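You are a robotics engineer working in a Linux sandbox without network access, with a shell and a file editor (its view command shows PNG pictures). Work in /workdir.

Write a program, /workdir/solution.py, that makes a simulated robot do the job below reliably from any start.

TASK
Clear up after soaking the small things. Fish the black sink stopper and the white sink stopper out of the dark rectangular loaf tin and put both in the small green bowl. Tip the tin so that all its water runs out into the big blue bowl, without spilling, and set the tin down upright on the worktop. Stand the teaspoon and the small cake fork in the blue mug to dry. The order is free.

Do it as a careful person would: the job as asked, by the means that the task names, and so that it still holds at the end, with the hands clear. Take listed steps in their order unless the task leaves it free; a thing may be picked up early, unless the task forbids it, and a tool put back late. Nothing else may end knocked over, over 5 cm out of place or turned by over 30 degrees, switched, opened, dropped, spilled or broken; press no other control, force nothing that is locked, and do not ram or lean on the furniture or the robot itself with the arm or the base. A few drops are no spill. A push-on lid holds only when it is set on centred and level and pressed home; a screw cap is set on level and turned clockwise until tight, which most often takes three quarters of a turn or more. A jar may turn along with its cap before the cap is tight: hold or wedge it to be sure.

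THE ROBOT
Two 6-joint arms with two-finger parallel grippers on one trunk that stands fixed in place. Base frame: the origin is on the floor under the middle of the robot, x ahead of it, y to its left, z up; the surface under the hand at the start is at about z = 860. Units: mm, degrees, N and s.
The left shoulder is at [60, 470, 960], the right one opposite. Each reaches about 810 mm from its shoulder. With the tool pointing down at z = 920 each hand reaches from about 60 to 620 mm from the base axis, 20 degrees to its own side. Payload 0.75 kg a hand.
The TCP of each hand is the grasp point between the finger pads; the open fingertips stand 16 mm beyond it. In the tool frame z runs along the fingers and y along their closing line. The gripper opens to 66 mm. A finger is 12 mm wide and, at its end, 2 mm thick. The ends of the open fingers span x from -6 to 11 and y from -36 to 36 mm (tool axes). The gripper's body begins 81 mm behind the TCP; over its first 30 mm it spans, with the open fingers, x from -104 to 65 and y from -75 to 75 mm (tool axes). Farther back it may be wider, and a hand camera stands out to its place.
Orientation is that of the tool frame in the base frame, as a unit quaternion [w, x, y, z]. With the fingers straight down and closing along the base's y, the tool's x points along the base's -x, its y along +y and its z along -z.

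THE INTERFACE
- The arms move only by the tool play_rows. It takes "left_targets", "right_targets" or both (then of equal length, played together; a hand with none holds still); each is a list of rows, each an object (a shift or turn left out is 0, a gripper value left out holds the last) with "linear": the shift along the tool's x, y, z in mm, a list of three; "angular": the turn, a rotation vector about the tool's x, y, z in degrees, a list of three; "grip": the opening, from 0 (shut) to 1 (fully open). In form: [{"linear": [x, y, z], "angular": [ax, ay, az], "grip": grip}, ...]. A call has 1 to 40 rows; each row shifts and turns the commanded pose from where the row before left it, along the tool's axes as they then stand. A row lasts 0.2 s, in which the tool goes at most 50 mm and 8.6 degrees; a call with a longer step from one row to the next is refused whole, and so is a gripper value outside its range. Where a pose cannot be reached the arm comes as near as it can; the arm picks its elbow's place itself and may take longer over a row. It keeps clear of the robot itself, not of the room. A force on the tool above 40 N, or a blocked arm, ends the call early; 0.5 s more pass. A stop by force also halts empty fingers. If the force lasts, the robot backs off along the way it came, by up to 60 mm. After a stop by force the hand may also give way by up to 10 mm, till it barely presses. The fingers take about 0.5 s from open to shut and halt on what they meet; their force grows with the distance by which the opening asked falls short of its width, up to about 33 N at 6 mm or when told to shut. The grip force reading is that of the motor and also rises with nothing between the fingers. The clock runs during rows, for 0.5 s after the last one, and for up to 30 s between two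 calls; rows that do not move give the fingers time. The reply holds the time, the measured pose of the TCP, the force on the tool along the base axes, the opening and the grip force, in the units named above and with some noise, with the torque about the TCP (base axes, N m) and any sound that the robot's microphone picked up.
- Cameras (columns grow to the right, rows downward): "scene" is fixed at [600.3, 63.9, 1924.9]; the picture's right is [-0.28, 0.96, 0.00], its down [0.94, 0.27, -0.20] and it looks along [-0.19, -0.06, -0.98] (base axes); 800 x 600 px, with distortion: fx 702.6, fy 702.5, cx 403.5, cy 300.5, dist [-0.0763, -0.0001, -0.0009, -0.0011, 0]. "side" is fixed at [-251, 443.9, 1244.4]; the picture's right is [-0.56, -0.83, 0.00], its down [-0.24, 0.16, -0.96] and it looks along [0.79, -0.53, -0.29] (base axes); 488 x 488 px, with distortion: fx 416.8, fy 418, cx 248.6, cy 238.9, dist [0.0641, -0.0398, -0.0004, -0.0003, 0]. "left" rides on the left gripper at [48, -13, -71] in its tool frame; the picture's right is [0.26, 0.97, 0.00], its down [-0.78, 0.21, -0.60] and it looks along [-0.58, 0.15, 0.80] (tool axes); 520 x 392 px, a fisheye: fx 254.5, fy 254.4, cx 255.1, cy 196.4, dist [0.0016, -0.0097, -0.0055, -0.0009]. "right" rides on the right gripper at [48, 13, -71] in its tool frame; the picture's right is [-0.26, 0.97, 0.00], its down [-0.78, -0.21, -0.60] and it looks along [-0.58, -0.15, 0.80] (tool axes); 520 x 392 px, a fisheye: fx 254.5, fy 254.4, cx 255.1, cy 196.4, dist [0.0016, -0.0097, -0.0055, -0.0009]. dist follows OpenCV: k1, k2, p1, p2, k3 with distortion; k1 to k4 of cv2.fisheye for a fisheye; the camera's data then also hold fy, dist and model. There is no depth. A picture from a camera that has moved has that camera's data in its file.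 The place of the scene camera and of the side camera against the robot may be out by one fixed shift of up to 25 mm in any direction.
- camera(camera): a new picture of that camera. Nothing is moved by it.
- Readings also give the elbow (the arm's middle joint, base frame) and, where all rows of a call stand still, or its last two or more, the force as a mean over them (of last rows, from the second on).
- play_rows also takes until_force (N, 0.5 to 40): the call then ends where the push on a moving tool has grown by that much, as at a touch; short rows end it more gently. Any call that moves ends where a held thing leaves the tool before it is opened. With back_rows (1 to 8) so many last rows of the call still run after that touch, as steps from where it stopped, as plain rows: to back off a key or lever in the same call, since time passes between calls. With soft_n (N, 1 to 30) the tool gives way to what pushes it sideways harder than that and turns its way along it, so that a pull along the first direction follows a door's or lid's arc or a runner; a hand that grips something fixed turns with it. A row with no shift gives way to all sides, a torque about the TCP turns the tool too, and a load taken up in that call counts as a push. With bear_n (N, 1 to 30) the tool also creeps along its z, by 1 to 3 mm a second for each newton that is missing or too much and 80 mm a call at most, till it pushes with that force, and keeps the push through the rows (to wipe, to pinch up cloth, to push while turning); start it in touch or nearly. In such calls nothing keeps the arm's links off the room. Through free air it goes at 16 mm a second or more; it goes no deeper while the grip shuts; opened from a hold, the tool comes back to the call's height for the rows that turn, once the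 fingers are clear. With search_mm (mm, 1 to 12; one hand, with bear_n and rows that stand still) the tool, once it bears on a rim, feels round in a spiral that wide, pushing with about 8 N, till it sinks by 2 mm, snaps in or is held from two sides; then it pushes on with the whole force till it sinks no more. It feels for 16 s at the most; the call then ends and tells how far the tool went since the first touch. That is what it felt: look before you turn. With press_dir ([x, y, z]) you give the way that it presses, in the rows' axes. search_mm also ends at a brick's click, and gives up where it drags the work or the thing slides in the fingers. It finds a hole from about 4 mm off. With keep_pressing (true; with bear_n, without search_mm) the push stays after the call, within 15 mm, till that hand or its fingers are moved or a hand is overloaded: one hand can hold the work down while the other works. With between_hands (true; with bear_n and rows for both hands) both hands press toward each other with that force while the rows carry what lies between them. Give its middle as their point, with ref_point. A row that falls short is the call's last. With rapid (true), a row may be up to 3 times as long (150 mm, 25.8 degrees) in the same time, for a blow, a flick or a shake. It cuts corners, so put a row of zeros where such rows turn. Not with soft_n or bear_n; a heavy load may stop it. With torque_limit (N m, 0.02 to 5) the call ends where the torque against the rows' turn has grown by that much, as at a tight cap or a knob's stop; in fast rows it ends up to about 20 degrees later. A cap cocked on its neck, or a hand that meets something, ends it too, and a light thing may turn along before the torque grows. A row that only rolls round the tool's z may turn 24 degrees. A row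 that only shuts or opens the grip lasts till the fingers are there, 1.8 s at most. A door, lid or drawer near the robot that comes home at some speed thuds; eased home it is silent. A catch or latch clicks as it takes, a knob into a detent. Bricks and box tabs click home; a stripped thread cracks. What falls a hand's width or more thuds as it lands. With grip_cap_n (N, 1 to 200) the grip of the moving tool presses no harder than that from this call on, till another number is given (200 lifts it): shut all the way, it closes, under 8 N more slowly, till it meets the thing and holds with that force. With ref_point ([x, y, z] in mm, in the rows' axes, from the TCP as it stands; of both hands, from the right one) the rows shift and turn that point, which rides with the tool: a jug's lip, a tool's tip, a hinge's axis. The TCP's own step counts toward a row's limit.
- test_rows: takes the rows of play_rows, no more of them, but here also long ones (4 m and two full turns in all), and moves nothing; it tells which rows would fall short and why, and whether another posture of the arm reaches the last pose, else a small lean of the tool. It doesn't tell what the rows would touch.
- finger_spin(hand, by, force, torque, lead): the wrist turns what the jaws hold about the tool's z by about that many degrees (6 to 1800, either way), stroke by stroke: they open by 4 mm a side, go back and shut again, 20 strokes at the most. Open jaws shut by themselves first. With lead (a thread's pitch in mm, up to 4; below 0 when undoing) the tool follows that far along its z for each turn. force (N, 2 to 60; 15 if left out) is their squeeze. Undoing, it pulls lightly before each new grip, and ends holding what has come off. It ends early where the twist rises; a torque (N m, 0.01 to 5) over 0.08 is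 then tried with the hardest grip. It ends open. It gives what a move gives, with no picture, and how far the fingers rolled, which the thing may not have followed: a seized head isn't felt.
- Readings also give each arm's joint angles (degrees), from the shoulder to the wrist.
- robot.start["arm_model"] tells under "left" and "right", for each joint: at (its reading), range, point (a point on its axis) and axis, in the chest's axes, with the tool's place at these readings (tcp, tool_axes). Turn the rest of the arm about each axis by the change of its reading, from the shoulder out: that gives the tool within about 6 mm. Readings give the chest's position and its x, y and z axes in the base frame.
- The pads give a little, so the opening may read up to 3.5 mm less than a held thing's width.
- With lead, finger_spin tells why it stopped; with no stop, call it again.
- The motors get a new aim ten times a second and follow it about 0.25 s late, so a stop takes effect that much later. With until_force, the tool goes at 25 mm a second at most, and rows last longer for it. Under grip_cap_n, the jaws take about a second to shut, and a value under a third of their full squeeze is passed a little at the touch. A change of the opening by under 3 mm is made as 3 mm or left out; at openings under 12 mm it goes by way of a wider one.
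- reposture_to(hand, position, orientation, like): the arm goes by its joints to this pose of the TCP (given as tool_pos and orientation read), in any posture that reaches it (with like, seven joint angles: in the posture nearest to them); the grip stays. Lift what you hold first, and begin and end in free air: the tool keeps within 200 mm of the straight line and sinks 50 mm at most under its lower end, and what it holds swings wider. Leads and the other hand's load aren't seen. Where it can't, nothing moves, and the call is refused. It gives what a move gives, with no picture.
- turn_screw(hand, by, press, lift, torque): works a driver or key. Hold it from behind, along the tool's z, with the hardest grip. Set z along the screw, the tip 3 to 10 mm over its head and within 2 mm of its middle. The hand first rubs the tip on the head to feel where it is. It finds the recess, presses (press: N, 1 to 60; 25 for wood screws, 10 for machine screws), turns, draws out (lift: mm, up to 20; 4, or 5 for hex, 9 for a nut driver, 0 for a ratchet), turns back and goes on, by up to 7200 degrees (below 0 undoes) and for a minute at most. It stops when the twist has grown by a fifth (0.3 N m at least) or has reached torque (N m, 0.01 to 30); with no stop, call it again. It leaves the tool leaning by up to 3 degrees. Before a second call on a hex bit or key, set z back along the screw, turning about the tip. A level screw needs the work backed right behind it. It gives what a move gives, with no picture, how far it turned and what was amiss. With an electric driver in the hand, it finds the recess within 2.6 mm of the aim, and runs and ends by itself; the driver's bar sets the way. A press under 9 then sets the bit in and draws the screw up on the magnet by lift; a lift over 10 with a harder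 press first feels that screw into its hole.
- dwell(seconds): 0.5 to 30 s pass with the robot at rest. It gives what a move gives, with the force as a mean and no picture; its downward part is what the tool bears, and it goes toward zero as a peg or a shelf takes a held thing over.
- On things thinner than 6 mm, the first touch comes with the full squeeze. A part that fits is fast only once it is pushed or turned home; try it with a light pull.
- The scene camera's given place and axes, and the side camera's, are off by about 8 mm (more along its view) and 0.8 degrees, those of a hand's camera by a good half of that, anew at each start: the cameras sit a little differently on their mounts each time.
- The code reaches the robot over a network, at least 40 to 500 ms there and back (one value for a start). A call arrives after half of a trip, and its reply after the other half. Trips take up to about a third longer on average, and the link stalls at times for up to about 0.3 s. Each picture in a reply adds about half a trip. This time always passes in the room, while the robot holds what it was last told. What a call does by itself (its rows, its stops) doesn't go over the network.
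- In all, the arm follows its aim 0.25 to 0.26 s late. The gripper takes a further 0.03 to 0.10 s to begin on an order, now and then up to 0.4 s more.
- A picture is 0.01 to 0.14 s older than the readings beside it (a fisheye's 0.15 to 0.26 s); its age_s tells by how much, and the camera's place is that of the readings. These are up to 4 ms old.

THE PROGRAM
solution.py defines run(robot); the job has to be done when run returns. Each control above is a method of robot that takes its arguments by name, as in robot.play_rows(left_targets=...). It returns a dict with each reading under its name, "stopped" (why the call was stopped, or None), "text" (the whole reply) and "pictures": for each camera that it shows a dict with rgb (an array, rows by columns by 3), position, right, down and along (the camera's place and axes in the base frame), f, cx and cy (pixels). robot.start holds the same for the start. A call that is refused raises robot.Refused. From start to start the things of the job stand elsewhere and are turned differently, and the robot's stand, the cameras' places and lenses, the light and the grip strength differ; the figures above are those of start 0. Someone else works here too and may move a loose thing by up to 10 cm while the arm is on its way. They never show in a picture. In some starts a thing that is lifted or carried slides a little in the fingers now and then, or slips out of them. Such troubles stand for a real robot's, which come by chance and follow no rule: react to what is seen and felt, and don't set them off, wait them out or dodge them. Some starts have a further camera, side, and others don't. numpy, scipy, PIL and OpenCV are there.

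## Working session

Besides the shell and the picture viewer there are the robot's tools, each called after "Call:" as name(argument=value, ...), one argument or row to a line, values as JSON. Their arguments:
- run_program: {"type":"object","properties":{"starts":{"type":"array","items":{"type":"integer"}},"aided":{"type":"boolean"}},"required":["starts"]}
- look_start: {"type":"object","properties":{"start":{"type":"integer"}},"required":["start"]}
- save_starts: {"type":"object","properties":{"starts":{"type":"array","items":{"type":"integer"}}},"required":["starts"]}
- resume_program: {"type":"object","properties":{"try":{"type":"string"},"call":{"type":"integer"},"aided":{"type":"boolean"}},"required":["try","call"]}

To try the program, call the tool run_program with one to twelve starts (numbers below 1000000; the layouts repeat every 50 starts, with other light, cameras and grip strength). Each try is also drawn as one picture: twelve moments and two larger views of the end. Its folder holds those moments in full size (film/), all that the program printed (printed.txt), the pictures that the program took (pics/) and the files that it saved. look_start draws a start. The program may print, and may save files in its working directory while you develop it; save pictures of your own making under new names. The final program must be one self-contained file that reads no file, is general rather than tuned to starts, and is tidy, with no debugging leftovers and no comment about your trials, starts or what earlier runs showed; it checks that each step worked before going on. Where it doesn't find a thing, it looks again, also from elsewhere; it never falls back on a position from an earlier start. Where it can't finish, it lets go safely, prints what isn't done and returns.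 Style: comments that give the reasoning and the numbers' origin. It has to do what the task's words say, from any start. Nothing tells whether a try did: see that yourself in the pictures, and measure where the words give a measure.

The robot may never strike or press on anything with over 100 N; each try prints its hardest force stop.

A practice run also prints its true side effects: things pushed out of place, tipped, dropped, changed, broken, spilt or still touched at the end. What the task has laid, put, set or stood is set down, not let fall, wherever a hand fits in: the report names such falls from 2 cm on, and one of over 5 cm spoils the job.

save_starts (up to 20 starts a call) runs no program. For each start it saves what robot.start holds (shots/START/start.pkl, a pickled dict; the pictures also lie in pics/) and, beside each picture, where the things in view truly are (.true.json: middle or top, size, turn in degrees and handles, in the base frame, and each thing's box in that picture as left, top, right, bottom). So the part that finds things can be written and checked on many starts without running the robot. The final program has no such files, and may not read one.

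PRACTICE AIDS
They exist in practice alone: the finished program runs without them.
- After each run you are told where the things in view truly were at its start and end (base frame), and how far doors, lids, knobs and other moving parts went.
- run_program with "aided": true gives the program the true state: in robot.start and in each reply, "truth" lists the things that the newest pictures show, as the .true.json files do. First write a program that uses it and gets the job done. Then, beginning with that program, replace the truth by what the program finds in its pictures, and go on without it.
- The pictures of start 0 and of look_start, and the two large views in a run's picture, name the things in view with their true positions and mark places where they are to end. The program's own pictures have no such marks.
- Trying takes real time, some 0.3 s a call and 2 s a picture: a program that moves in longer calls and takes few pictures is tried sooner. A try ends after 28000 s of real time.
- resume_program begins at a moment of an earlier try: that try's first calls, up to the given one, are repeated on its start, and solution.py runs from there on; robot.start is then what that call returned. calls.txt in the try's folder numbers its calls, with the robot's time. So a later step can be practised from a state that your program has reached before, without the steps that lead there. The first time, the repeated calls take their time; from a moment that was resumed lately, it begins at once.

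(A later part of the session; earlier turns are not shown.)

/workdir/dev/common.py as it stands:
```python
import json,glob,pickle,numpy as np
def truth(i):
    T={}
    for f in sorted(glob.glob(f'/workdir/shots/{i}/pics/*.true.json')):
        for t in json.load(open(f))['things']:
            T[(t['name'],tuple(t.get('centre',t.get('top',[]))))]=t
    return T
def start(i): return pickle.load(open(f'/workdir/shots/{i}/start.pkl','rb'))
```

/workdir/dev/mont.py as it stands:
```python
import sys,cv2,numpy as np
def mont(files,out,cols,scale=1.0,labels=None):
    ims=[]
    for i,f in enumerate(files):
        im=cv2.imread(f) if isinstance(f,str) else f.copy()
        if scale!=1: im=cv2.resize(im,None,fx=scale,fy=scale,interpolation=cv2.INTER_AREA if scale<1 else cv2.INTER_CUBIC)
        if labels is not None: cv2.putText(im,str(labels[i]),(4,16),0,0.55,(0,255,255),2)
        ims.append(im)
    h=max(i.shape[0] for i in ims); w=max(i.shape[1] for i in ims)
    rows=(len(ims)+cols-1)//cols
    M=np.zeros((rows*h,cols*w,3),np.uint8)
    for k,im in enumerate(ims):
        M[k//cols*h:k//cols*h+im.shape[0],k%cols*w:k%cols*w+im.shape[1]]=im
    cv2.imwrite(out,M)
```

View /workdir/dev/m1.png

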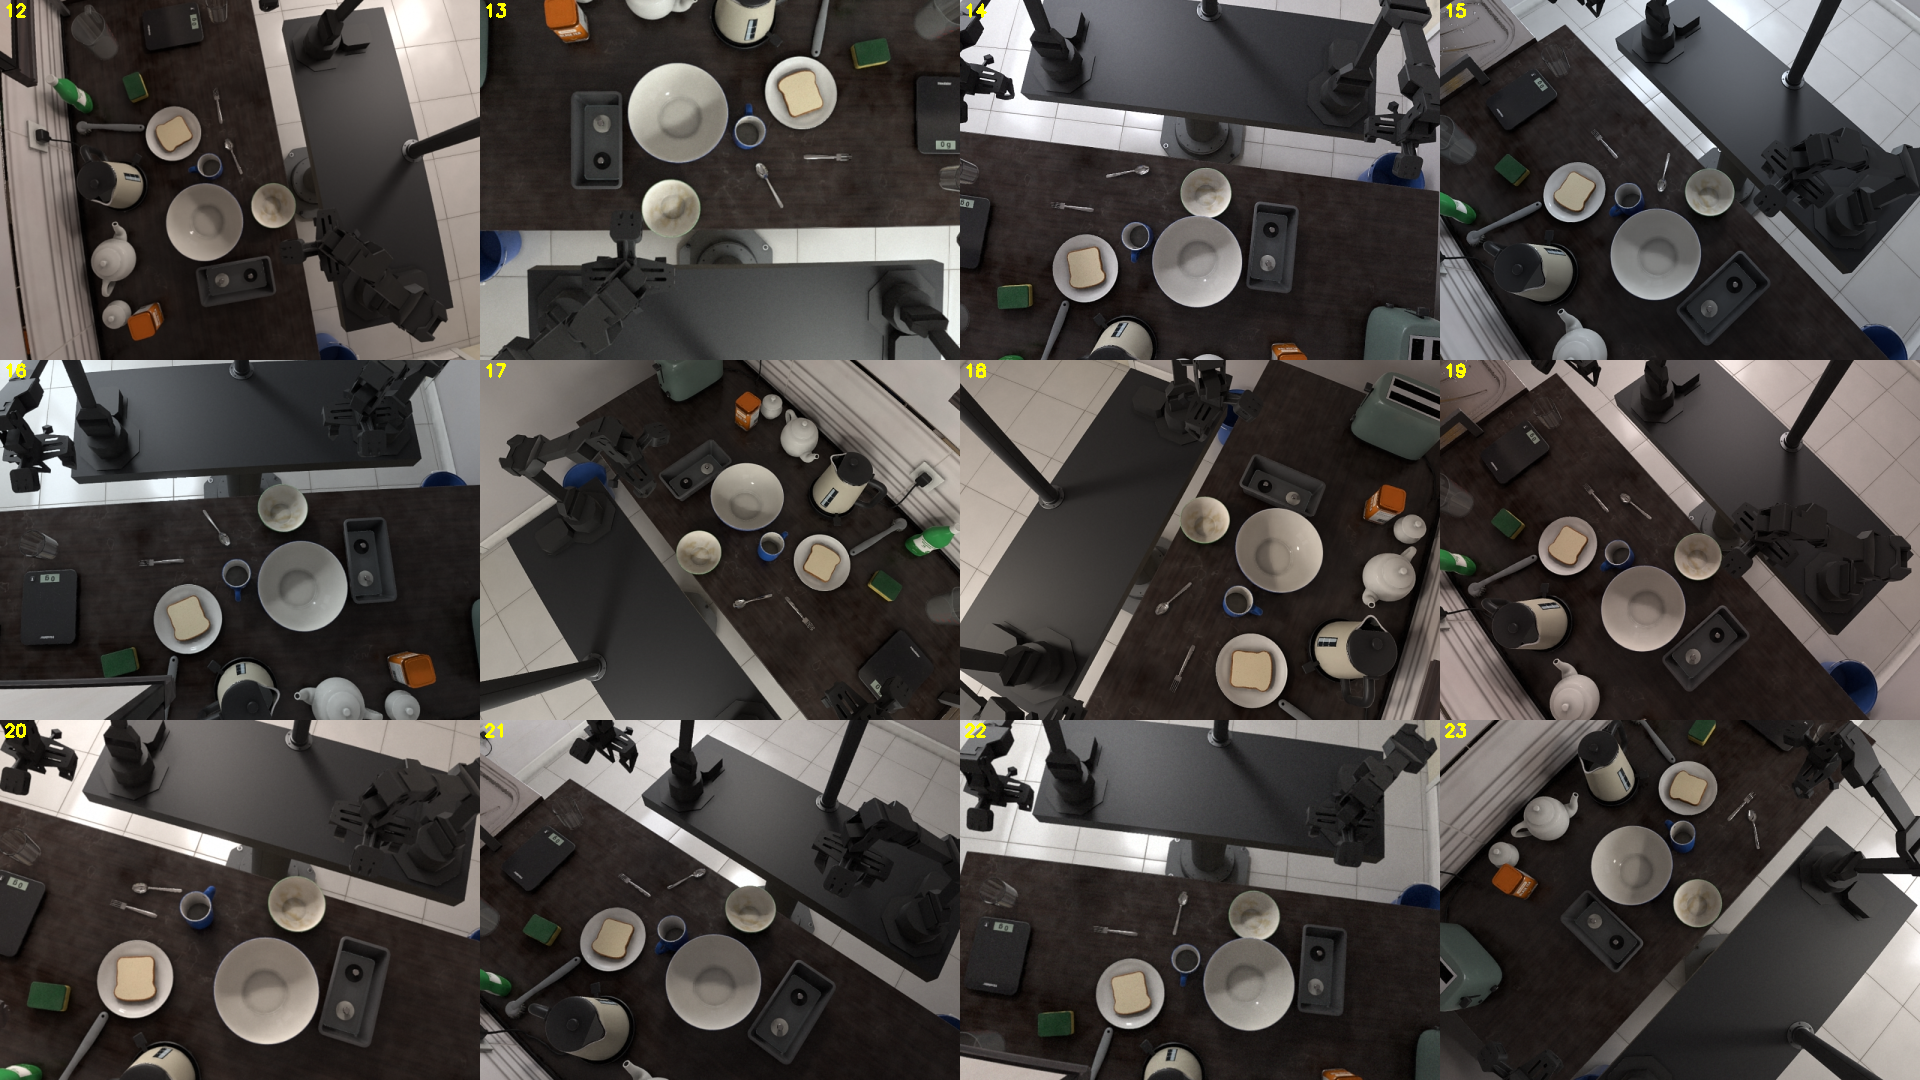

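View /workdir/dev/m2.png

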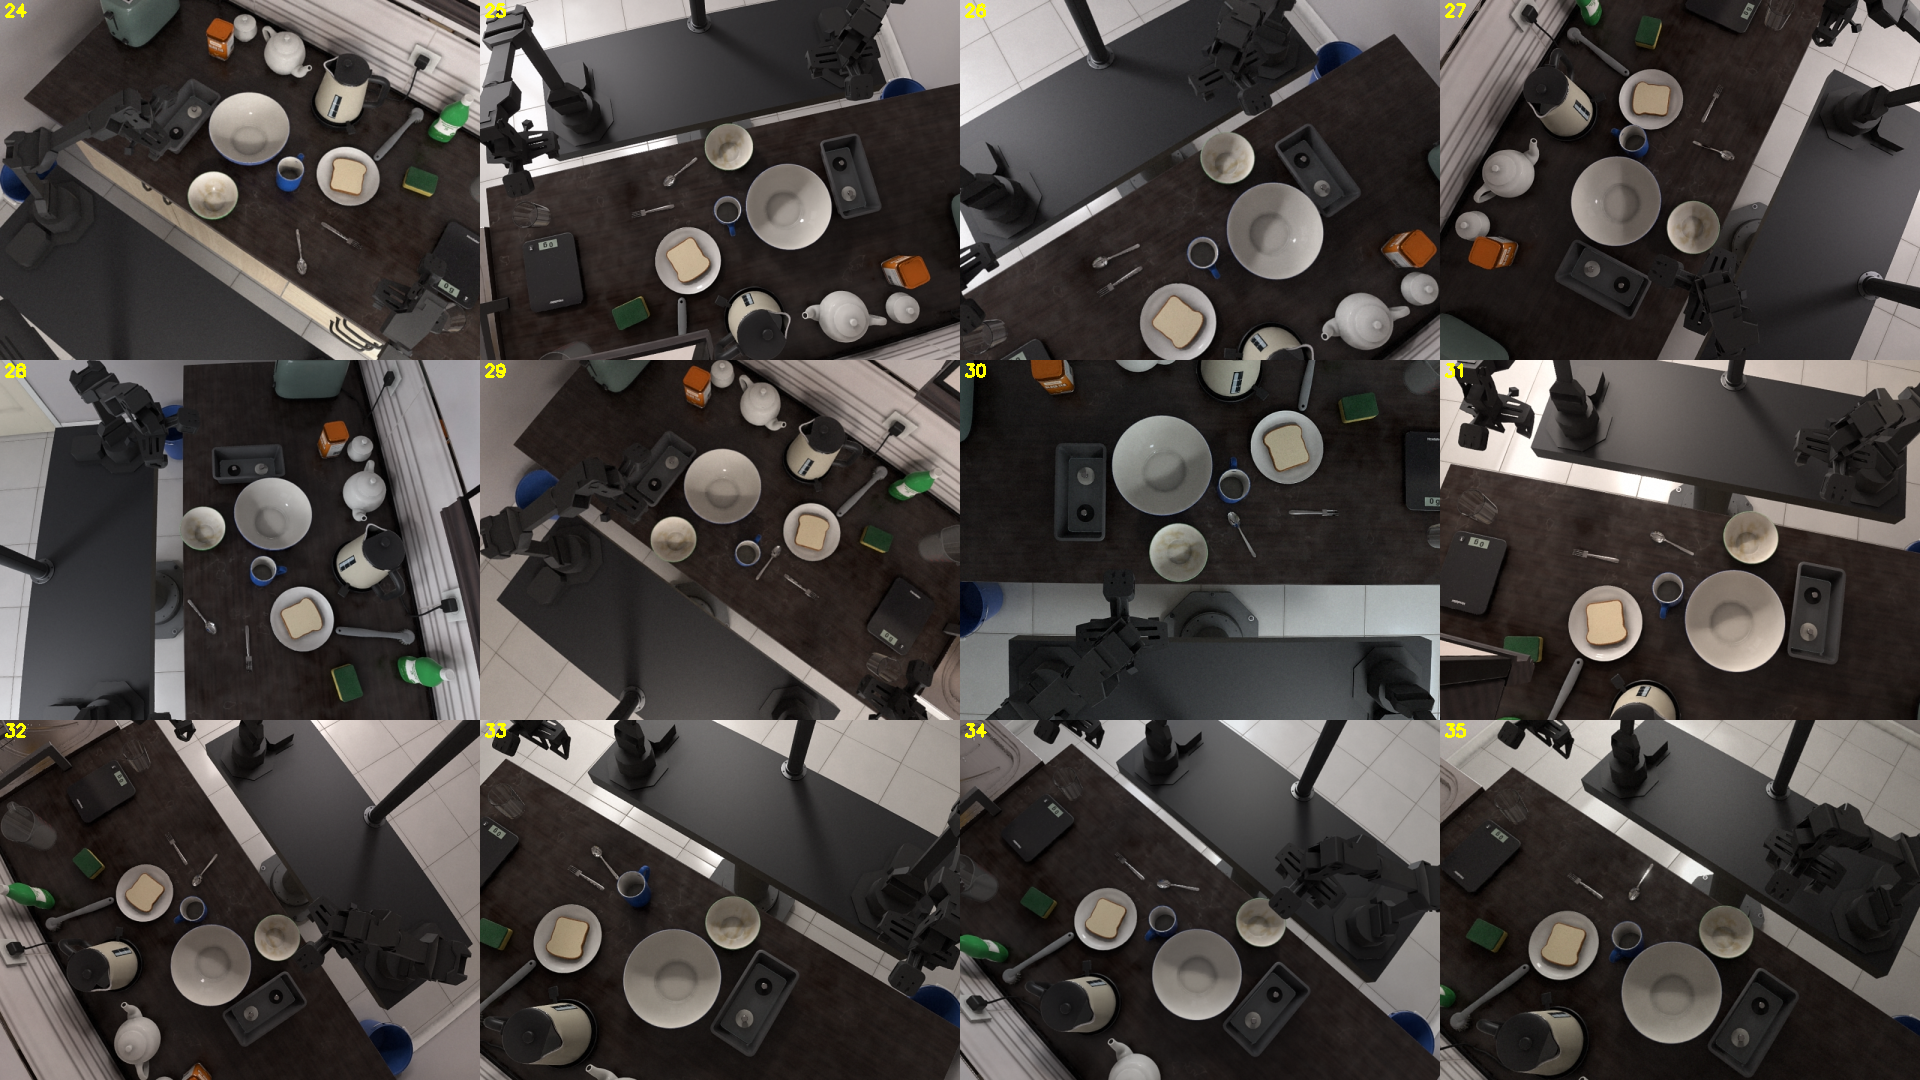

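```bash
cd /workdir/dev; python3 -c "
from common import *
from mont import *
import cv2
for i in range(40):
    for k,t in truth(i).items():
        if k[0] in('mug','side plate'): print(i,t)
ims=[]
for i,cam in [(0,'scene'),(6,'scene'),(30,'scene'),(0,'left'),(1,'side'),(0,'side')]:
    T=json.load(open(f'../shots/{i}/pics/000_{cam}.true.json'))['things']
    b=[t for t in T if t['name']=='loaf tin'][0]['box']
    im=cv2.imread(f'../shots/{i}/pics/000_{cam}.png')
    c=im[max(0,b[1]-10):b[3]+10,max(0,b[0]-10):b[2]+10]
    s=600/max(c.shape[:2])
    c=cv2.resize(c,None,fx=s,fy=s,interpolation=cv2.INTER_CUBIC)
    ims.append((255*(c/255.)**0.6).astype(np.uint8))
mont(ims,'z.png',3)
for i in range(40):
    s=start(i); print(i,list(s['pictures']),s['left_tool_pos'],s['right_tool_pos'],s['left_orientation'],s['pictures']['scene']['position'],s['pictures']['scene']['f'],s['pictures']['side']['position'] if 'side' in s['pictures'] else '',s['chest position'])
"
```

```text
4 {'name': 'mug', 'centre': [518.0, -210.0, 907.0], 'size': [116.0, 78.0, 95.0], 'yaw': 0.0, 'tilt': 0, 'foot_top_z': [860.0, 955.0], 'handles': [[572.0, -210.0, 915.0]], 'box': [131, 222, 192, 241]}
4 {'name': 'side plate', 'centre': [615.0, -360.0, 870.0], 'size': [200.0, 197.0, 20.0], 'yaw': -90.0, 'tilt': 0, 'foot_top_z': [860.0, 880.0], 'box': [53, 230, 145, 260]}
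6 {'name': 'mug', 'centre': [405.0, 3.0, 907.0], 'size': [116.0, 78.0, 95.0], 'yaw': 106.0, 'tilt': 0, 'foot_top_z': [860.0, 955.0], 'handles': [[391.0, 55.0, 915.0]], 'box': [272, 207, 322, 267]}
7 {'name': 'mug', 'centre': [476.0, -27.0, 907.0], 'size': [116.0, 78.0, 95.0], 'yaw': 171.0, 'tilt': 0, 'foot_top_z': [860.0, 955.0], 'handles': [[423.0, -19.0, 915.0]], 'box': [255, 196, 315, 261]}
23 {'name': 'mug', 'centre': [518.0, -210.0, 907.0], 'size': [116.0, 78.0, 95.0], 'yaw': 0.0, 'tilt': 0, 'foot_top_z': [860.0, 955.0], 'handles': [[572.0, -210.0, 915.0]], 'box': [111, 223, 170, 243]}
23 {'name': 'side plate', 'centre': [615.0, -360.0, 870.0], 'size': [200.0, 197.0, 20.0], 'yaw': -90.0, 'tilt': 0, 'foot_top_z': [860.0, 880.0], 'box': [38, 226, 126, 260]}
29 {'name': 'mug', 'centre': [435.0, -22.0, 907.0], 'size': [116.0, 78.0, 95.0], 'yaw': 1.0, 'tilt': 0, 'foot_top_z': [860.0, 955.0], 'handles': [[488.0, -21.0, 915.0]], 'box': [318, 247, 397, 323]}
33 {'name': 'mug', 'centre': [430.0, -171.0, 907.0], 'size': [116.0, 78.0, 95.0], 'yaw': -175.0, 'tilt': 0, 'foot_top_z': [860.0, 955.0], 'handles': [[377.0, -175.0, 915.0]], 'box': [149, 212, 197, 250]}
34 {'name': 'mug', 'centre': [518.0, -10.0, 907.0], 'size': [116.0, 78.0, 95.0], 'yaw': 0.0, 'tilt': 0, 'foot_top_z': [860.0, 955.0], 'handles': [[572.0, -10.0, 915.0]], 'box': [232, 191, 300, 267]}
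0 ['scene', 'right', 'left', 'side'] [301.2, 187.2, 1207.6] [301.0, -470.8, 1158.4] [-0.004, 0.001, 1.0, 0.003] [ 600.3   63.9 1924.9] 702.6 [-251.   443.9 1244.4] [-0.1, 0.1, 960.2]
1 ['scene', 'right', 'left', 'side'] [298.6, 190.6, 1207.7] [300.3, -470.0, 1158.8] [-0.004, 0.001, 1.0, 0.003] [ 558.4  308.6 1865.5] 552.5 [  55.3  719.9 1270.8] [0.0, 0.0, 959.9]
2 ['scene', 'right', 'left', 'side'] [296.5, 194.6, 1207.4] [300.4, -470.1, 1158.1] [-0.003, 0.001, 1.0, 0.003] [ 229.7 -234.7 1863.3] 493.9 [ 375.6  754.7 1333.9] [-0.0, 0.1, 960.1]
3 ['scene', 'right', 'left', 'side'] [289.9, 204.6, 1207.2] [300.9, -470.0, 1158.0] [-0.003, 0.0, 1.0, 0.003] [ 436.3   51.6 1933.6] 496.1 [ 200.   779.  1287.5] [0.0, 0.1, 960.0]
4 ['scene', 'right', 'left', 'side'] [300.1, 470.6, 1158.2] [300.2, -470.3, 1158.1] [-0.004, 0.0, 1.0, 0.0] [ 692.8 -150.9 1930.3] 587.6 [ 511.2  873.6 1305.9] [-0.1, 0.1, 960.1]
5 ['scene', 'right', 'left', 'side'] [253.1, 141.9, 1206.4] [300.5, -470.1, 1158.5] [-0.002, 0.001, 1.0, 0.004] [ 731.6  322.9 2198.9] 692.6 [  77.6  675.8 1280.1] [-0.0, -0.0, 960.3]
6 ['scene', 'right', 'left', 'side'] [287.7, 208.0, 1207.7] [300.4, -470.2, 1158.4] [-0.003, 0.0, 1.0, 0.004] [ 555.    23.2 1962.2] 638.7 [ 336.5  846.3 1339. ] [0.0, 0.2, 960.0]
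7 ['scene', 'right', 'left', 'side'] [282.3, 214.9, 1207.6] [300.5, -470.1, 1158.5] [-0.003, 0.0, 1.0, 0.004] [ 736.8  -25.2 1925.6] 570.5 [ 191.1  789.1 1389.3] [-0.1, -0.1, 960.1]
8 ['scene', 'right', 'left', 'side'] [266.0, 234.9, 1208.0] [300.3, -470.1, 1158.5] [-0.002, 0.0, 1.0, 0.003] [ 192.  -169.2 1885.1] 523.2 [  56.9  721.3 1269.4] [-0.0, -0.0, 960.1]
9 ['scene', 'right', 'left', 'side'] [306.6, 285.3, 1208.2] [300.4, -470.2, 1158.6] [-0.003, 0.0, 1.0, 0.004] [ 431.3 -310.7 1903.1] 558.3 [ 670.5  811.2 1333.3] [0.0, -0.0, 960.0]
10 ['scene', 'right', 'left', 'side'] [270.8, 228.6, 1208.1] [300.2, -469.6, 1158.5] [-0.002, 0.001, 1.0, 0.003] [ 560.7  149.1 1916.8] 522.5 [  94.   731.4 1298.5] [-0.0, -0.2, 960.0]
11 ['scene', 'right', 'left', 'side'] [289.0, 204.7, 1207.8] [300.9, -470.5, 1158.4] [-0.003, 0.001, 1.0, 0.003] [ 501.    29.5 1911.1] 471.6 [ 255.1  706.  1394.3] [0.0, 0.1, 959.9]
12 ['scene', 'right', 'left', 'side'] [288.1, 206.4, 1207.5] [300.5, -470.4, 1158.0] [-0.004, 0.001, 1.0, 0.003] [ 444.9   92.2 1931.4] 506.4 [  43.6  721.3 1241.2] [-0.2, 0.1, 960.1]
13 ['scene', 'right', 'left', 'side'] [266.3, 234.7, 1208.2] [300.5, -470.2, 1158.4] [-0.003, 0.0, 1.0, 0.003] [ 416.7   96.4 1955. ] 667.2 [ 245.9  843.9 1282. ] [-0.1, -0.1, 960.0]
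14 ['scene', 'right', 'left', 'side'] [300.4, 470.2, 1157.9] [300.4, -470.4, 1158.0] [-0.003, 0.001, 1.0, 0.0] [ 601.5   81.5 1984.5] 599.3 [ 559.1  871.3 1416.3] [0.1, -0.0, 959.9]
15 ['scene', 'right', 'left', 'side'] [308.3, 283.9, 1207.6] [300.4, -469.8, 1158.0] [-0.003, 0.0, 1.0, 0.003] [ 613.8  302.7 1898.1] 563.0 [ 146.7  766.5 1403.2] [-0.0, 0.0, 960.1]
16 ['scene', 'right', 'left', 'side'] [282.6, 214.9, 1207.5] [300.4, -470.3, 1158.3] [-0.003, 0.0, 1.0, 0.004] [ 657.5  -53.9 1920.1] 580.4 [ 292.7  810.3 1267.1] [0.0, -0.1, 959.9]
17 ['scene', 'right', 'left', 'side'] [263.8, 236.6, 1208.3] [300.3, -470.1, 1158.8] [-0.002, 0.0, 1.0, 0.003] [ 190.8 -183.6 1880.4] 490.5 [-297.5  420.2 1245.6] [0.2, -0.3, 960.1]
18 ['scene', 'right', 'left', 'side'] [264.4, 236.8, 1208.3] [300.4, -469.8, 1158.7] [-0.002, 0.0, 1.0, 0.003] [ 470.2 -244.3 1898.2] 571.0 [  95.2  737.4 1296.8] [-0.0, 0.0, 960.0]
19 ['scene', 'right', 'left', 'side'] [292.8, 199.9, 1207.5] [300.7, -470.3, 1158.1] [-0.003, 0.0, 1.0, 0.004] [ 547.5  185.4 1906.9] 532.6 [ 104.8 1056.9 1507.2] [0.1, 0.1, 960.0]
20 ['scene', 'right', 'left', 'side'] [288.4, 206.0, 1207.9] [300.5, -470.4, 1158.3] [-0.003, 0.0, 1.0, 0.003] [ 677.2   63.8 1912. ] 663.4 [  55.2  727.1 1244.3] [-0.0, 0.0, 959.9]
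21 ['scene', 'right', 'left', 'side'] [296.5, 195.1, 1207.5] [300.7, -469.9, 1158.4] [-0.003, 0.0, 1.0, 0.003] [ 700.1  203.2 1843.9] 564.5 [ 125.5  691.7 1308.9] [0.1, -0.0, 960.1]
22 ['scene', 'right', 'left', 'side'] [304.4, 287.6, 1207.5] [300.2, -469.8, 1158.7] [-0.004, 0.0, 1.0, 0.004] [ 692.9   31.3 1968.5] 621.2 [ 238.8  820.9 1365.6] [-0.0, 0.1, 959.9]
23 ['scene', 'right', 'left', 'side'] [300.2, 470.0, 1158.4] [300.7, -470.3, 1158.5] [-0.003, -0.002, 1.0, 0.0] [ 246.1   27.  1961.6] 564.6 [ 538.6  854.7 1359.1] [-0.1, 0.0, 960.0]
24 ['scene', 'right', 'left', 'side'] [286.3, 209.0, 1208.0] [300.5, -470.4, 1158.0] [-0.003, 0.0, 1.0, 0.004] [  35.8 -244.5 2189.7] 750.0 [ 289.3  791.7 1324.8] [-0.0, 0.0, 959.9]
25 ['scene', 'right', 'left', 'side'] [270.2, 229.3, 1207.5] [300.5, -470.0, 1158.6] [-0.004, 0.0, 1.0, 0.004] [ 570.2  -87.1 1908.5] 556.4 [ 152.   743.3 1343.7] [0.0, 0.1, 960.1]
26 ['scene', 'right', 'left', 'side'] [251.5, 145.5, 1207.0] [300.8, -470.1, 1158.0] [-0.003, -0.001, 1.0, 0.005] [ 540.5 -102.6 1915.7] 629.4 [  91.5  730.8 1311.2] [-0.0, -0.0, 960.0]
27 ['scene', 'right', 'left', 'side'] [301.3, 187.4, 1207.3] [300.2, -469.9, 1158.4] [-0.003, 0.001, 1.0, 0.004] [ 377.2  134.1 1918.5] 594.0 [  79.2  734.  1266.3] [0.1, -0.0, 960.0]
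28 ['scene', 'right', 'left', 'side'] [293.3, 198.5, 1206.6] [300.9, -470.3, 1158.4] [-0.004, 0.001, 1.0, 0.004] [ 443.  -284.6 1906.3] 531.2 [  19.8  706.5 1244.8] [0.0, 0.1, 960.0]
29 ['scene', 'right', 'left', 'side'] [309.9, 281.4, 1207.5] [300.3, -470.2, 1158.5] [-0.004, 0.001, 1.0, 0.003] [ 279.3   -8.  1935.8] 529.3 [  -7.6  759.6 1215.5] [0.0, -0.0, 960.0]
30 ['scene', 'right', 'left', 'side'] [289.8, 204.5, 1207.8] [300.3, -469.8, 1158.4] [-0.003, 0.0, 1.0, 0.004] [ 446.1   79.6 1975.3] 691.4 [ 211.2  804.2 1381.9] [0.0, -0.1, 959.8]
31 ['scene', 'right', 'left', 'side'] [289.2, 205.0, 1207.0] [300.8, -469.5, 1158.5] [-0.004, 0.001, 1.0, 0.003] [ 699.5   34.3 1908.8] 632.3 [  10.5  698.2 1253.4] [0.0, 0.1, 960.1]
32 ['scene', 'right', 'left', 'side'] [296.9, 194.7, 1207.5] [300.6, -469.6, 1158.4] [-0.003, 0.0, 1.0, 0.004] [ 500.8  108.5 1928. ] 505.1 [ 177.4  749.1 1352.3] [0.0, 0.1, 960.2]
33 ['scene', 'right', 'left', 'side'] [300.3, 469.6, 1158.1] [300.5, -470.4, 1158.2] [-0.003, -0.001, 1.0, 0.0] [ 618.9  220.1 1935.2] 632.6 [ 759.6  828.  1355.5] [-0.1, -0.0, 960.0]
34 ['scene', 'right', 'left', 'side'] [274.2, 224.7, 1207.4] [300.8, -470.0, 1157.9] [-0.002, 0.001, 1.0, 0.003] [ 554.9  212.5 1910.8] 557.7 [ 122.3  788.1 1330.6] [-0.1, 0.0, 960.0]
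35 ['scene', 'right', 'left', 'side'] [293.6, 199.6, 1207.7] [300.4, -469.4, 1158.4] [-0.003, 0.0, 1.0, 0.004] [ 694.9  225.7 1872.2] 593.2 [ 123.8  750.2 1283.6] [-0.3, -0.1, 960.1]
36 ['scene', 'right', 'left', 'side'] [282.7, 214.1, 1207.6] [300.3, -470.7, 1158.3] [-0.003, 0.001, 1.0, 0.003] [ 709.1  290.9 1912. ] 592.0 [ 167.1  772.3 1410. ] [0.1, -0.1, 960.2]
37 ['scene', 'right', 'left', 'side'] [294.8, 196.8, 1207.3] [300.6, -470.1, 1158.5] [-0.004, 0.001, 1.0, 0.004] [ 462.3   97.9 1918.8] 560.6 [  -9.1 1006.9 1384.9] [-0.1, 0.2, 960.1]
38 ['scene', 'right', 'left', 'side'] [291.8, 201.3, 1207.8] [300.5, -469.8, 1158.3] [-0.004, 0.0, 1.0, 0.003] [ 524.6  198.  2266.1] 708.2 [ 436.7  839.2 1222.4] [-0.1, 0.0, 959.9]
39 ['scene', 'right', 'left', 'side'] [296.0, 194.7, 1206.8] [300.5, -469.7, 1158.4] [-0.003, 0.001, 1.0, 0.004] [ 531.7  102.7 1927.6] 542.8 [ 507.5  783.7 1401.5] [-0.1, -0.0, 959.9]
```

View /workdir/dev/z.png

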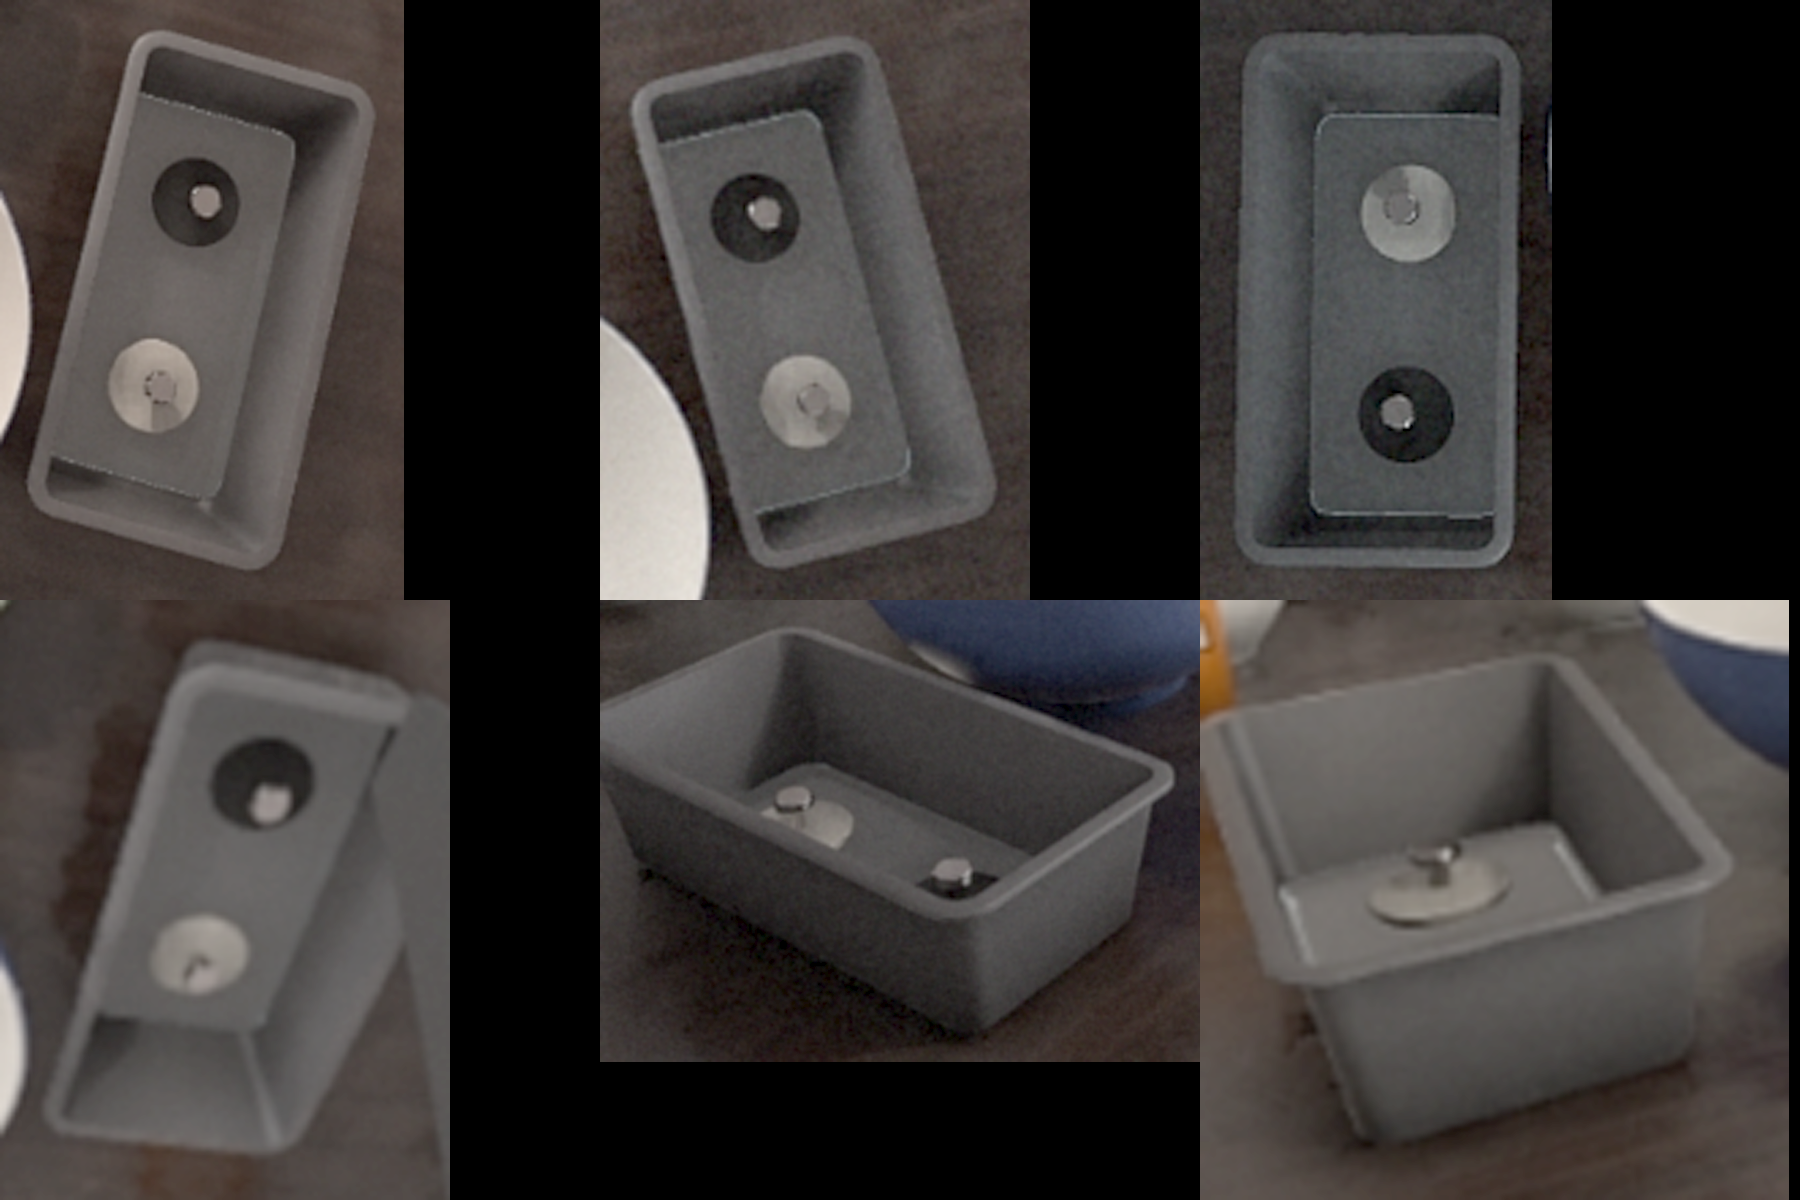

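```bash
cd /workdir; cat > solution.py <<'E'
import numpy as np, time, os, sys
def show(tag, r, h='left'):
    print(tag, r['t'], r.get(h+'_tool_pos'), r.get(h+'_orientation'), r.get(h+'_contact_force'), r.get(h+'_grip_width'), r.get(h+'_grasp_force'), r['stopped'], list(r['pictures']))
def run(robot):
    print(os.getcwd(), os.listdir('.'), sys.version, os.cpu_count())
    print([a for a in dir(robot) if not a.startswith('_')])
    print(robot.start.keys())
    show('start', robot.start)
    r = robot.play_rows(left_targets=[{"linear":[-20,20,10]}]*5)
    print(r['text']); print(r.keys())
    show('a', r)
    for i in range(3):
        r = robot.play_rows(left_targets=[{}]*2); show('still', r)
    r = robot.dwell(seconds=1); show('dwell', r); print(r['text'])
    for i in range(4):
        r = robot.play_rows(left_targets=[{"linear":[0,0,5]}]); show('dz', r)
    for i in range(4):
        r = robot.play_rows(left_targets=[{"linear":[0,0,-5]}]); show('-dz', r)
    for i in range(4):
        r = robot.play_rows(left_targets=[{"linear":[0,2,0]}]); show('dy', r)
    r = robot.camera(camera='left'); print(r['text'], r.keys()); 
    for g in (0.5,0.3,0.0):
        r = robot.play_rows(left_targets=[{"grip":g}], right_targets=[{"grip":g}]); show('grip', r)
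    r = robot.camera(camera='left')
    r = robot.camera(camera='right')
    r = robot.test_rows(left_targets=[{"linear":[-400,0,0]}]); print(r)
E
```

```text
(no output)
```

Call:
run_program(
  starts=[0],
  aided=true,
)

```text
start 0: the program ran to its end; ended at 21 s after 24 calls; force stops 0; side effects: none; picture: runs/003_start0/film.png
truly, at the start (base frame, mm): sink stopper middle [480.0, 330.0, 877.0], turned -90.0 degrees; cereal bowl middle [364.0, 133.0, 894.0], turned 78.0 degrees; sink stopper middle [580.0, 330.0, 877.0], turned -90.0 degrees; loaf tin middle [530.0, 330.0, 895.0], turned 0.0 degrees; serving bowl middle [595.0, 120.0, 910.0], turned -90.0 degrees; dark worktop top [660.0, 100.0, 860.0], turned -90.0 degrees; teaspoon middle [420.0, -183.0, 867.0], turned -72.0 degrees; blue mug top [550.0, -60.0, 867.0], turned 0.0 degrees; cake fork middle [490.0, -289.0, 863.0], turned 0.0 degrees; tumbler middle [430.0, -650.0, 906.0], turned -90.0 degrees
truly, at the end (base frame, mm): sink stopper middle [480.0, 330.0, 877.0], turned -90.0 degrees; cereal bowl middle [364.0, 133.0, 894.0], turned 78.0 degrees; sink stopper middle [580.0, 330.0, 877.0], turned -90.0 degrees; loaf tin middle [530.0, 330.0, 895.0], turned 0.0 degrees; serving bowl middle [595.0, 120.0, 910.0], turned -90.0 degrees; dark worktop top [660.0, 100.0, 860.0], turned -90.0 degrees; teaspoon middle [420.0, -183.0, 867.0], turned -72.0 degrees; blue mug top [550.0, -60.0, 867.0], turned 0.0 degrees; cake fork middle [490.0, -289.0, 863.0], turned 0.0 degrees; tumbler middle [430.0, -650.0, 906.0], turned -90.0 degrees
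15.1, 7.6, -15.7] 66.1 0.0 None []
dy 14.2 [400.2, 290.0, 1157.4] [-0.005, 0.0, 1.0, 0.002] [-15.3, 7.7, -13.5] 66.1 0.0 None []
dy 15.1 [401.0, 291.6, 1157.8] [-0.004, 0.0, 1.0, 0.001] [-2.2, 0.0, -0.5] 66.1 0.0 None []
dy 15.9 [401.5, 292.7, 1157.7] [-0.005, 0.0, 1.0, 0.001] [6.2, -3.6, 8.5] 66.1 0.0 None []
dy 16.8 [402.3, 294.1, 1154.9] [-0.007, 0.0, 1.0, 0.003] [11.6, -7.6, 11.5] 66.1 0.1 None []
taken dict_keys(['stopped', 'text', 'taken', 'truth', 'pictures'])
grip 18.1 [402.5, 294.3, 1154.6] [-0.008, 0.0, 1.0, 0.003] [11.5, -7.1, 10.6] 33.1 0.0 None []
grip 19.1 [402.6, 294.3, 1154.2] [-0.008, 0.0, 1.0, 0.003] [11.5, -6.7, 12.4] 20.1 0.1 None []
grip 20.2 [402.6, 294.4, 1154.2] [-0.008, 0.0, 1.0, 0.003] [4.7, -3.1, 2.8] 0.0 25.7 None []
{'stopped': None, 'text': 'left hand would fall short: row 1 (row 1: joint 5 at its end (1 is at the shoulder); short by 324.0 mm and 0.0 degrees; no clear posture reaches the last pose from here)', 'left hand would fall short': 'row 1 (row 1: joint 5 at its end (1 is at the shoulder); short by 324.0 mm and 0.0 degrees; no clear posture reaches the last pose from here)', 'truth': [{'name': 'sink stopper', 'centre': [480.0, 330.0, 877.0], 'size': [48.0, 48.0, 26.0], 'yaw': -90.0, 'tilt': 0, 'foot_top_z': [864.0, 890.0]}, {'name': 'cereal bowl', 'centre': [364.0, 133.0, 894.0], 'size': [150.0, 148.0, 68.0], 'yaw': 78.0, 'tilt': 0, 'foot_top_z': [860.0, 928.0]}, {'name': 'sink stopper', 'centre': [580.0, 330.0, 877.0], 'size': [48.0, 48.0, 26.0], 'yaw': -90.0, 'tilt': 0, 'foot_top_z': [864.0, 890.0]}, {'name': 'loaf tin', 'centre': [530.0, 330.0, 895.0], 'size': [250.0, 130.0, 70.0], 'yaw': 0.0, 'tilt': 0, 'foot_top_z': [860.0, 930.0]}, {'name': 'serving bowl', 'centre': [595.0, 120.0, 910.0], 'size': [250.0, 246.0, 100.0], 'yaw': -90.0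, 'tilt': 0, 'foot_top_z': [860.0, 960.0]}, {'name': 'dark worktop', 'top': [660.0, 100.0, 860.0], 'size': [1440.0, 680.0], 'yaw': -90.0}, {'name': 'teaspoon', 'centre': [420.0, -183.0, 867.0], 'size': [140.0, 29.0, 14.0], 'yaw': -72.0, 'tilt': 0, 'foot_top_z': [860.0, 874.0], 'handles': [[414.0, -165.0, 867.0]]}, {'name': 'blue mug', 'top': [550.0, -60.0, 867.0], 'size': [51.0, 51.0], 'yaw': 0.0}, {'name': 'cake fork', 'centre': [490.0, -289.0, 863.0], 'size': [20.0, 6.0, 138.0], 'yaw': 0.0, 'tilt': 89, 'foot_top_z': [859.0, 866.0]}, {'name': 'tumbler', 'centre': [430.0, -650.0, 906.0], 'size': [80.0, 78.0, 92.0], 'yaw': -90.0, 'tilt': 0, 'foot_top_z': [860.0, 952.0]}], 'pictures': {}}
```

```bash
cd /workdir; ls
```

```text
dev
pics
runs
shots
solution.py
start0
```

```bash
cd /workdir/runs/003_start0; ls -R; cat printed.txt | cut -c1-400; cat calls.txt | cut -c1-200
```

```text
.:
calls.txt
film
film.png
pics
printed.txt
solution.py

./film:
00_0s.png
01_0s.png
02_6s.png
03_6s.png
04_6s.png
05_12s.png
06_12s.png
07_17s.png
08_17s.png
09_17s.png
10_21s.png
11_21s.png

./pics:
000_left.json
000_left.png
000_right.json
000_right.png
000_scene.json
000_scene.png
000_side.json
000_side.png
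021_left.json
021_left.png
025_left.json
025_left.png
026_right.json
026_right.png
/workdir/runs/003_start0 ['.link', 'solution.py', 'printed.txt', 'pics'] 3.13.15 (main, Aug  5 2026, 12:25:43) [GCC 15.3.0] 2
['Refused', 'start']
dict_keys(['stopped', 'text', 't', 'left_tool_pos', 'left_orientation', 'left_contact_force', 'left_moment', 'left_grip_width', 'left_grasp_force', 'left_joint angles', 'left_elbow', 'right_tool_pos', 'right_orientation', 'right_contact_force', 'right_moment', 'right_grip_width', 'right_grasp_force', 'right_joint angles', 'right_elbow', 'chest position', 'chest axes', 'truth', 'pictures', 'arm_mod
start 0.0 [301.2, 187.2, 1207.6] [-0.004, 0.001, 1.0, 0.003] [-1.2, 1.1, -1.2] 66.1 0.0 None ['scene', 'right', 'left', 'side']
t: 1.6
left_tool_pos: [403.6, 284.6, 1154.3]
left_orientation: [-0.007, 0.001, 1.0, 0.003]
left_contact_force: [11.3, -7.1, 11.8]
left_moment: [0.22, 0.2, 0.07]
left_grip_width: 66.1
left_grasp_force: 0.0
left_joint angles: [28.3, 10.7, 0.0, 57.7, 0.1, 112.5, 28.2]
left_elbow: [160.9, 415.8, 1244.1]
right_tool_pos: [301.0, -470.8, 1158.4]
right_orientation: [-0.002, 0.002, 1.0, -0.001]
right_contact_force: [-1.5, 0.9, -2.2]
right_moment: [-0.1, -0.25, -0.04]
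right_grip_width: 66.1
right_grasp_force: 0.0
right_joint angles: [-0.1, -19.2, 0.0, 90.7, -0.1, 108.9, 0.0]
right_elbow: [17.2, -470.0, 1263.1]
left joints allow a turn about the tool's z of: [200.0, -140.0]
chest position: [-0.1, 0.1, 960.2]
chest axes: [[1.0, 0.0, 0.0], [0.0, 1.0, 0.0], [0.0, 0.0, 1.0]]
dict_keys(['stopped', 'text', 't', 'left_tool_pos', 'left_orientation', 'left_contact_force', 'left_moment', 'left_grip_width', 'left_grasp_force', 'left_joint angles', 'left_elbow', 'right_tool_pos', 'right_orientation', 'right_contact_force', 'right_moment', 'right_grip_width', 'right_grasp_force', 'right_joint angles', 'right_elbow', "left joints allow a turn about the tool's z of", 'chest posi
a 1.6 [403.6, 284.6, 1154.3] [-0.007, 0.001, 1.0, 0.003] [11.3, -7.1, 11.8] 66.1 0.0 None []
still 2.7 [403.8, 285.4, 1154.3] [-0.007, 0.0, 1.0, 0.003] [11.0, -7.2, 11.2] 66.1 0.1 None []
still 3.8 [403.8, 285.4, 1154.1] [-0.007, 0.0, 1.0, 0.003] [11.3, -7.4, 10.6] 66.1 0.1 None []
still 4.8 [403.8, 285.5, 1153.9] [-0.007, 0.0, 1.0, 0.003] [11.7, -8.0, 11.7] 66.1 0.1 None []
dwell 6.5 [403.8, 285.6, 1153.3] [-0.008, 0.0, 1.0, 0.004] [10.6, -7.1, 10.7] 66.1 0.1 None []
t: 6.5
left_tool_pos: [403.8, 285.6, 1153.3]
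left_orientation: [-0.008, 0.0, 1.0, 0.004]
left_contact_force: [10.6, -7.1, 10.7]
left_mean force: [11.3, -7.22, 11.2]
left_moment: [0.27, 0.23, 0.05]
left_grip_width: 66.1
left_grasp_force: 0.1
left_joint angles: [28.1, 10.7, 0.0, 57.9, 0.1, 112.4, 28.1]
left_elbow: [160.9, 415.8, 1244.1]
right_tool_pos: [300.9, -471.0, 1158.4]
right_orientation: [-0.004, 0.002, 1.0, -0.001]
right_contact_force: [-0.5, 1.6, -0.8]
right_mean force: [-1.0, 1.32, -1.2]
right_moment: [-0.06, -0.16, -0.06]
right_grip_width: 66.1
right_grasp_force: 0.1
right_joint angles: [-0.1, -19.2, 0.0, 90.7, -0.1, 108.9, 0.0]
right_elbow: [17.2, -470.0, 1263.1]
chest position: [-0.1, 0.1, 960.2]
chest axes: [[1.0, 0.0, 0.0], [0.0, 1.0, 0.0], [0.0, 0.0, 1.0]]
dz 7.3 [404.5, 285.3, 1147.2] [-0.01, 0.0, 1.0, 0.004] [16.2, -10.3, 12.4] 66.1 0.2 None []
dz 8.2 [405.4, 285.5, 1138.6] [-0.015, 0.0, 1.0, 0.007] [18.9, -11.2, 13.4] 66.1 0.0 None []
dz 9.0 [404.4, 286.3, 1134.4] [-0.014, 0.0, 1.0, 0.006] [18.6, -9.6, 13.0] 66.1 0.0 None []
dz 9.9 [404.5, 286.1, 1129.7] [-0.014, 0.0, 1.0, 0.006] [18.2, -10.5, 11.8] 66.1 0.1 None []
-dz 10.7 [403.2, 286.8, 1131.9] [-0.016, 0.0, 1.0, 0.007] [-3.3, 0.6, -9.5] 66.1 0.1 None []
-dz 11.6 [402.4, 287.4, 1139.2] [-0.013, 0.0, 1.0, 0.006] [-5.1, 2.7, -9.8] 66.1 0.1 None []
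-dz 12.5 [401.0, 287.7, 1147.0] [-0.011, 0.0, 1.0, 0.005] [-7.2, 4.6, -10.6] 66.1 0.0 None []
-dz 13.3 [399.8, 288.5, 1156.9] [-0.004, 0.001, 1.0, 0.002] [-15.1, 7.6, -15.7] 66.1 0.0 None []
dy 14.2 [400.2, 290.0, 1157.4] [-0.005, 0.0, 1.0, 0.002] [-15.3, 7.7, -13.5] 66.1 0.0 None []
dy 15.1 [401.0, 291.6, 1157.8] [-0.004, 0.0, 1.0, 0.001] [-2.2, 0.0, -0.5] 66.1 0.0 None []
dy 15.9 [401.5, 292.7, 1157.7] [-0.005, 0.0, 1.0, 0.001] [6.2, -3.6, 8.5] 66.1 0.0 None []
dy 16.8 [402.3, 294.1, 1154.9] [-0.007, 0.0, 1.0, 0.003] [11.6, -7.6, 11.5] 66.1 0.1 None []
taken dict_keys(['stopped', 'text', 'taken', 'truth', 'pictures'])
grip 18.1 [402.5, 294.3, 1154.6] [-0.008, 0.0, 1.0, 0.003] [11.5, -7.1, 10.6] 33.1 0.0 None []
grip 19.1 [402.6, 294.3, 1154.2] [-0.008, 0.0, 1.0, 0.003] [11.5, -6.7, 12.4] 20.1 0.1 None []
grip 20.2 [402.6, 294.4, 1154.2] [-0.008, 0.0, 1.0, 0.003] [4.7, -3.1, 2.8] 0.0 25.7 None []
{'stopped': None, 'text': 'left hand would fall short: row 1 (row 1: joint 5 at its end (1 is at the shoulder); short by 324.0 mm and 0.0 degrees; no clear posture reaches the last pose from here)', 'left hand would fall short': 'row 1 (row 1: joint 5 at its end (1 is at the shoulder); short by 324.0 mm and 0.0 degrees; no clear posture reaches the last pose from here)', 'truth': [{'name': 'sink s
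1 1.6 s play_rows
2 2.7 s play_rows
3 3.8 s play_rows
4 4.8 s play_rows
5 6.5 s dwell
6 7.3 s play_rows
7 8.2 s play_rows
8 9.0 s play_rows
9 9.9 s play_rows
10 10.7 s play_rows
11 11.6 s play_rows
12 12.5 s play_rows
13 13.3 s play_rows
14 14.2 s play_rows
15 15.1 s play_rows
16 15.9 s play_rows
17 16.8 s play_rows
18 16.9 s camera
19 18.1 s play_rows
20 19.1 s play_rows
21 20.2 s play_rows
22 20.4 s camera
23 20.7 s camera
24 20.9 s test_rows
```

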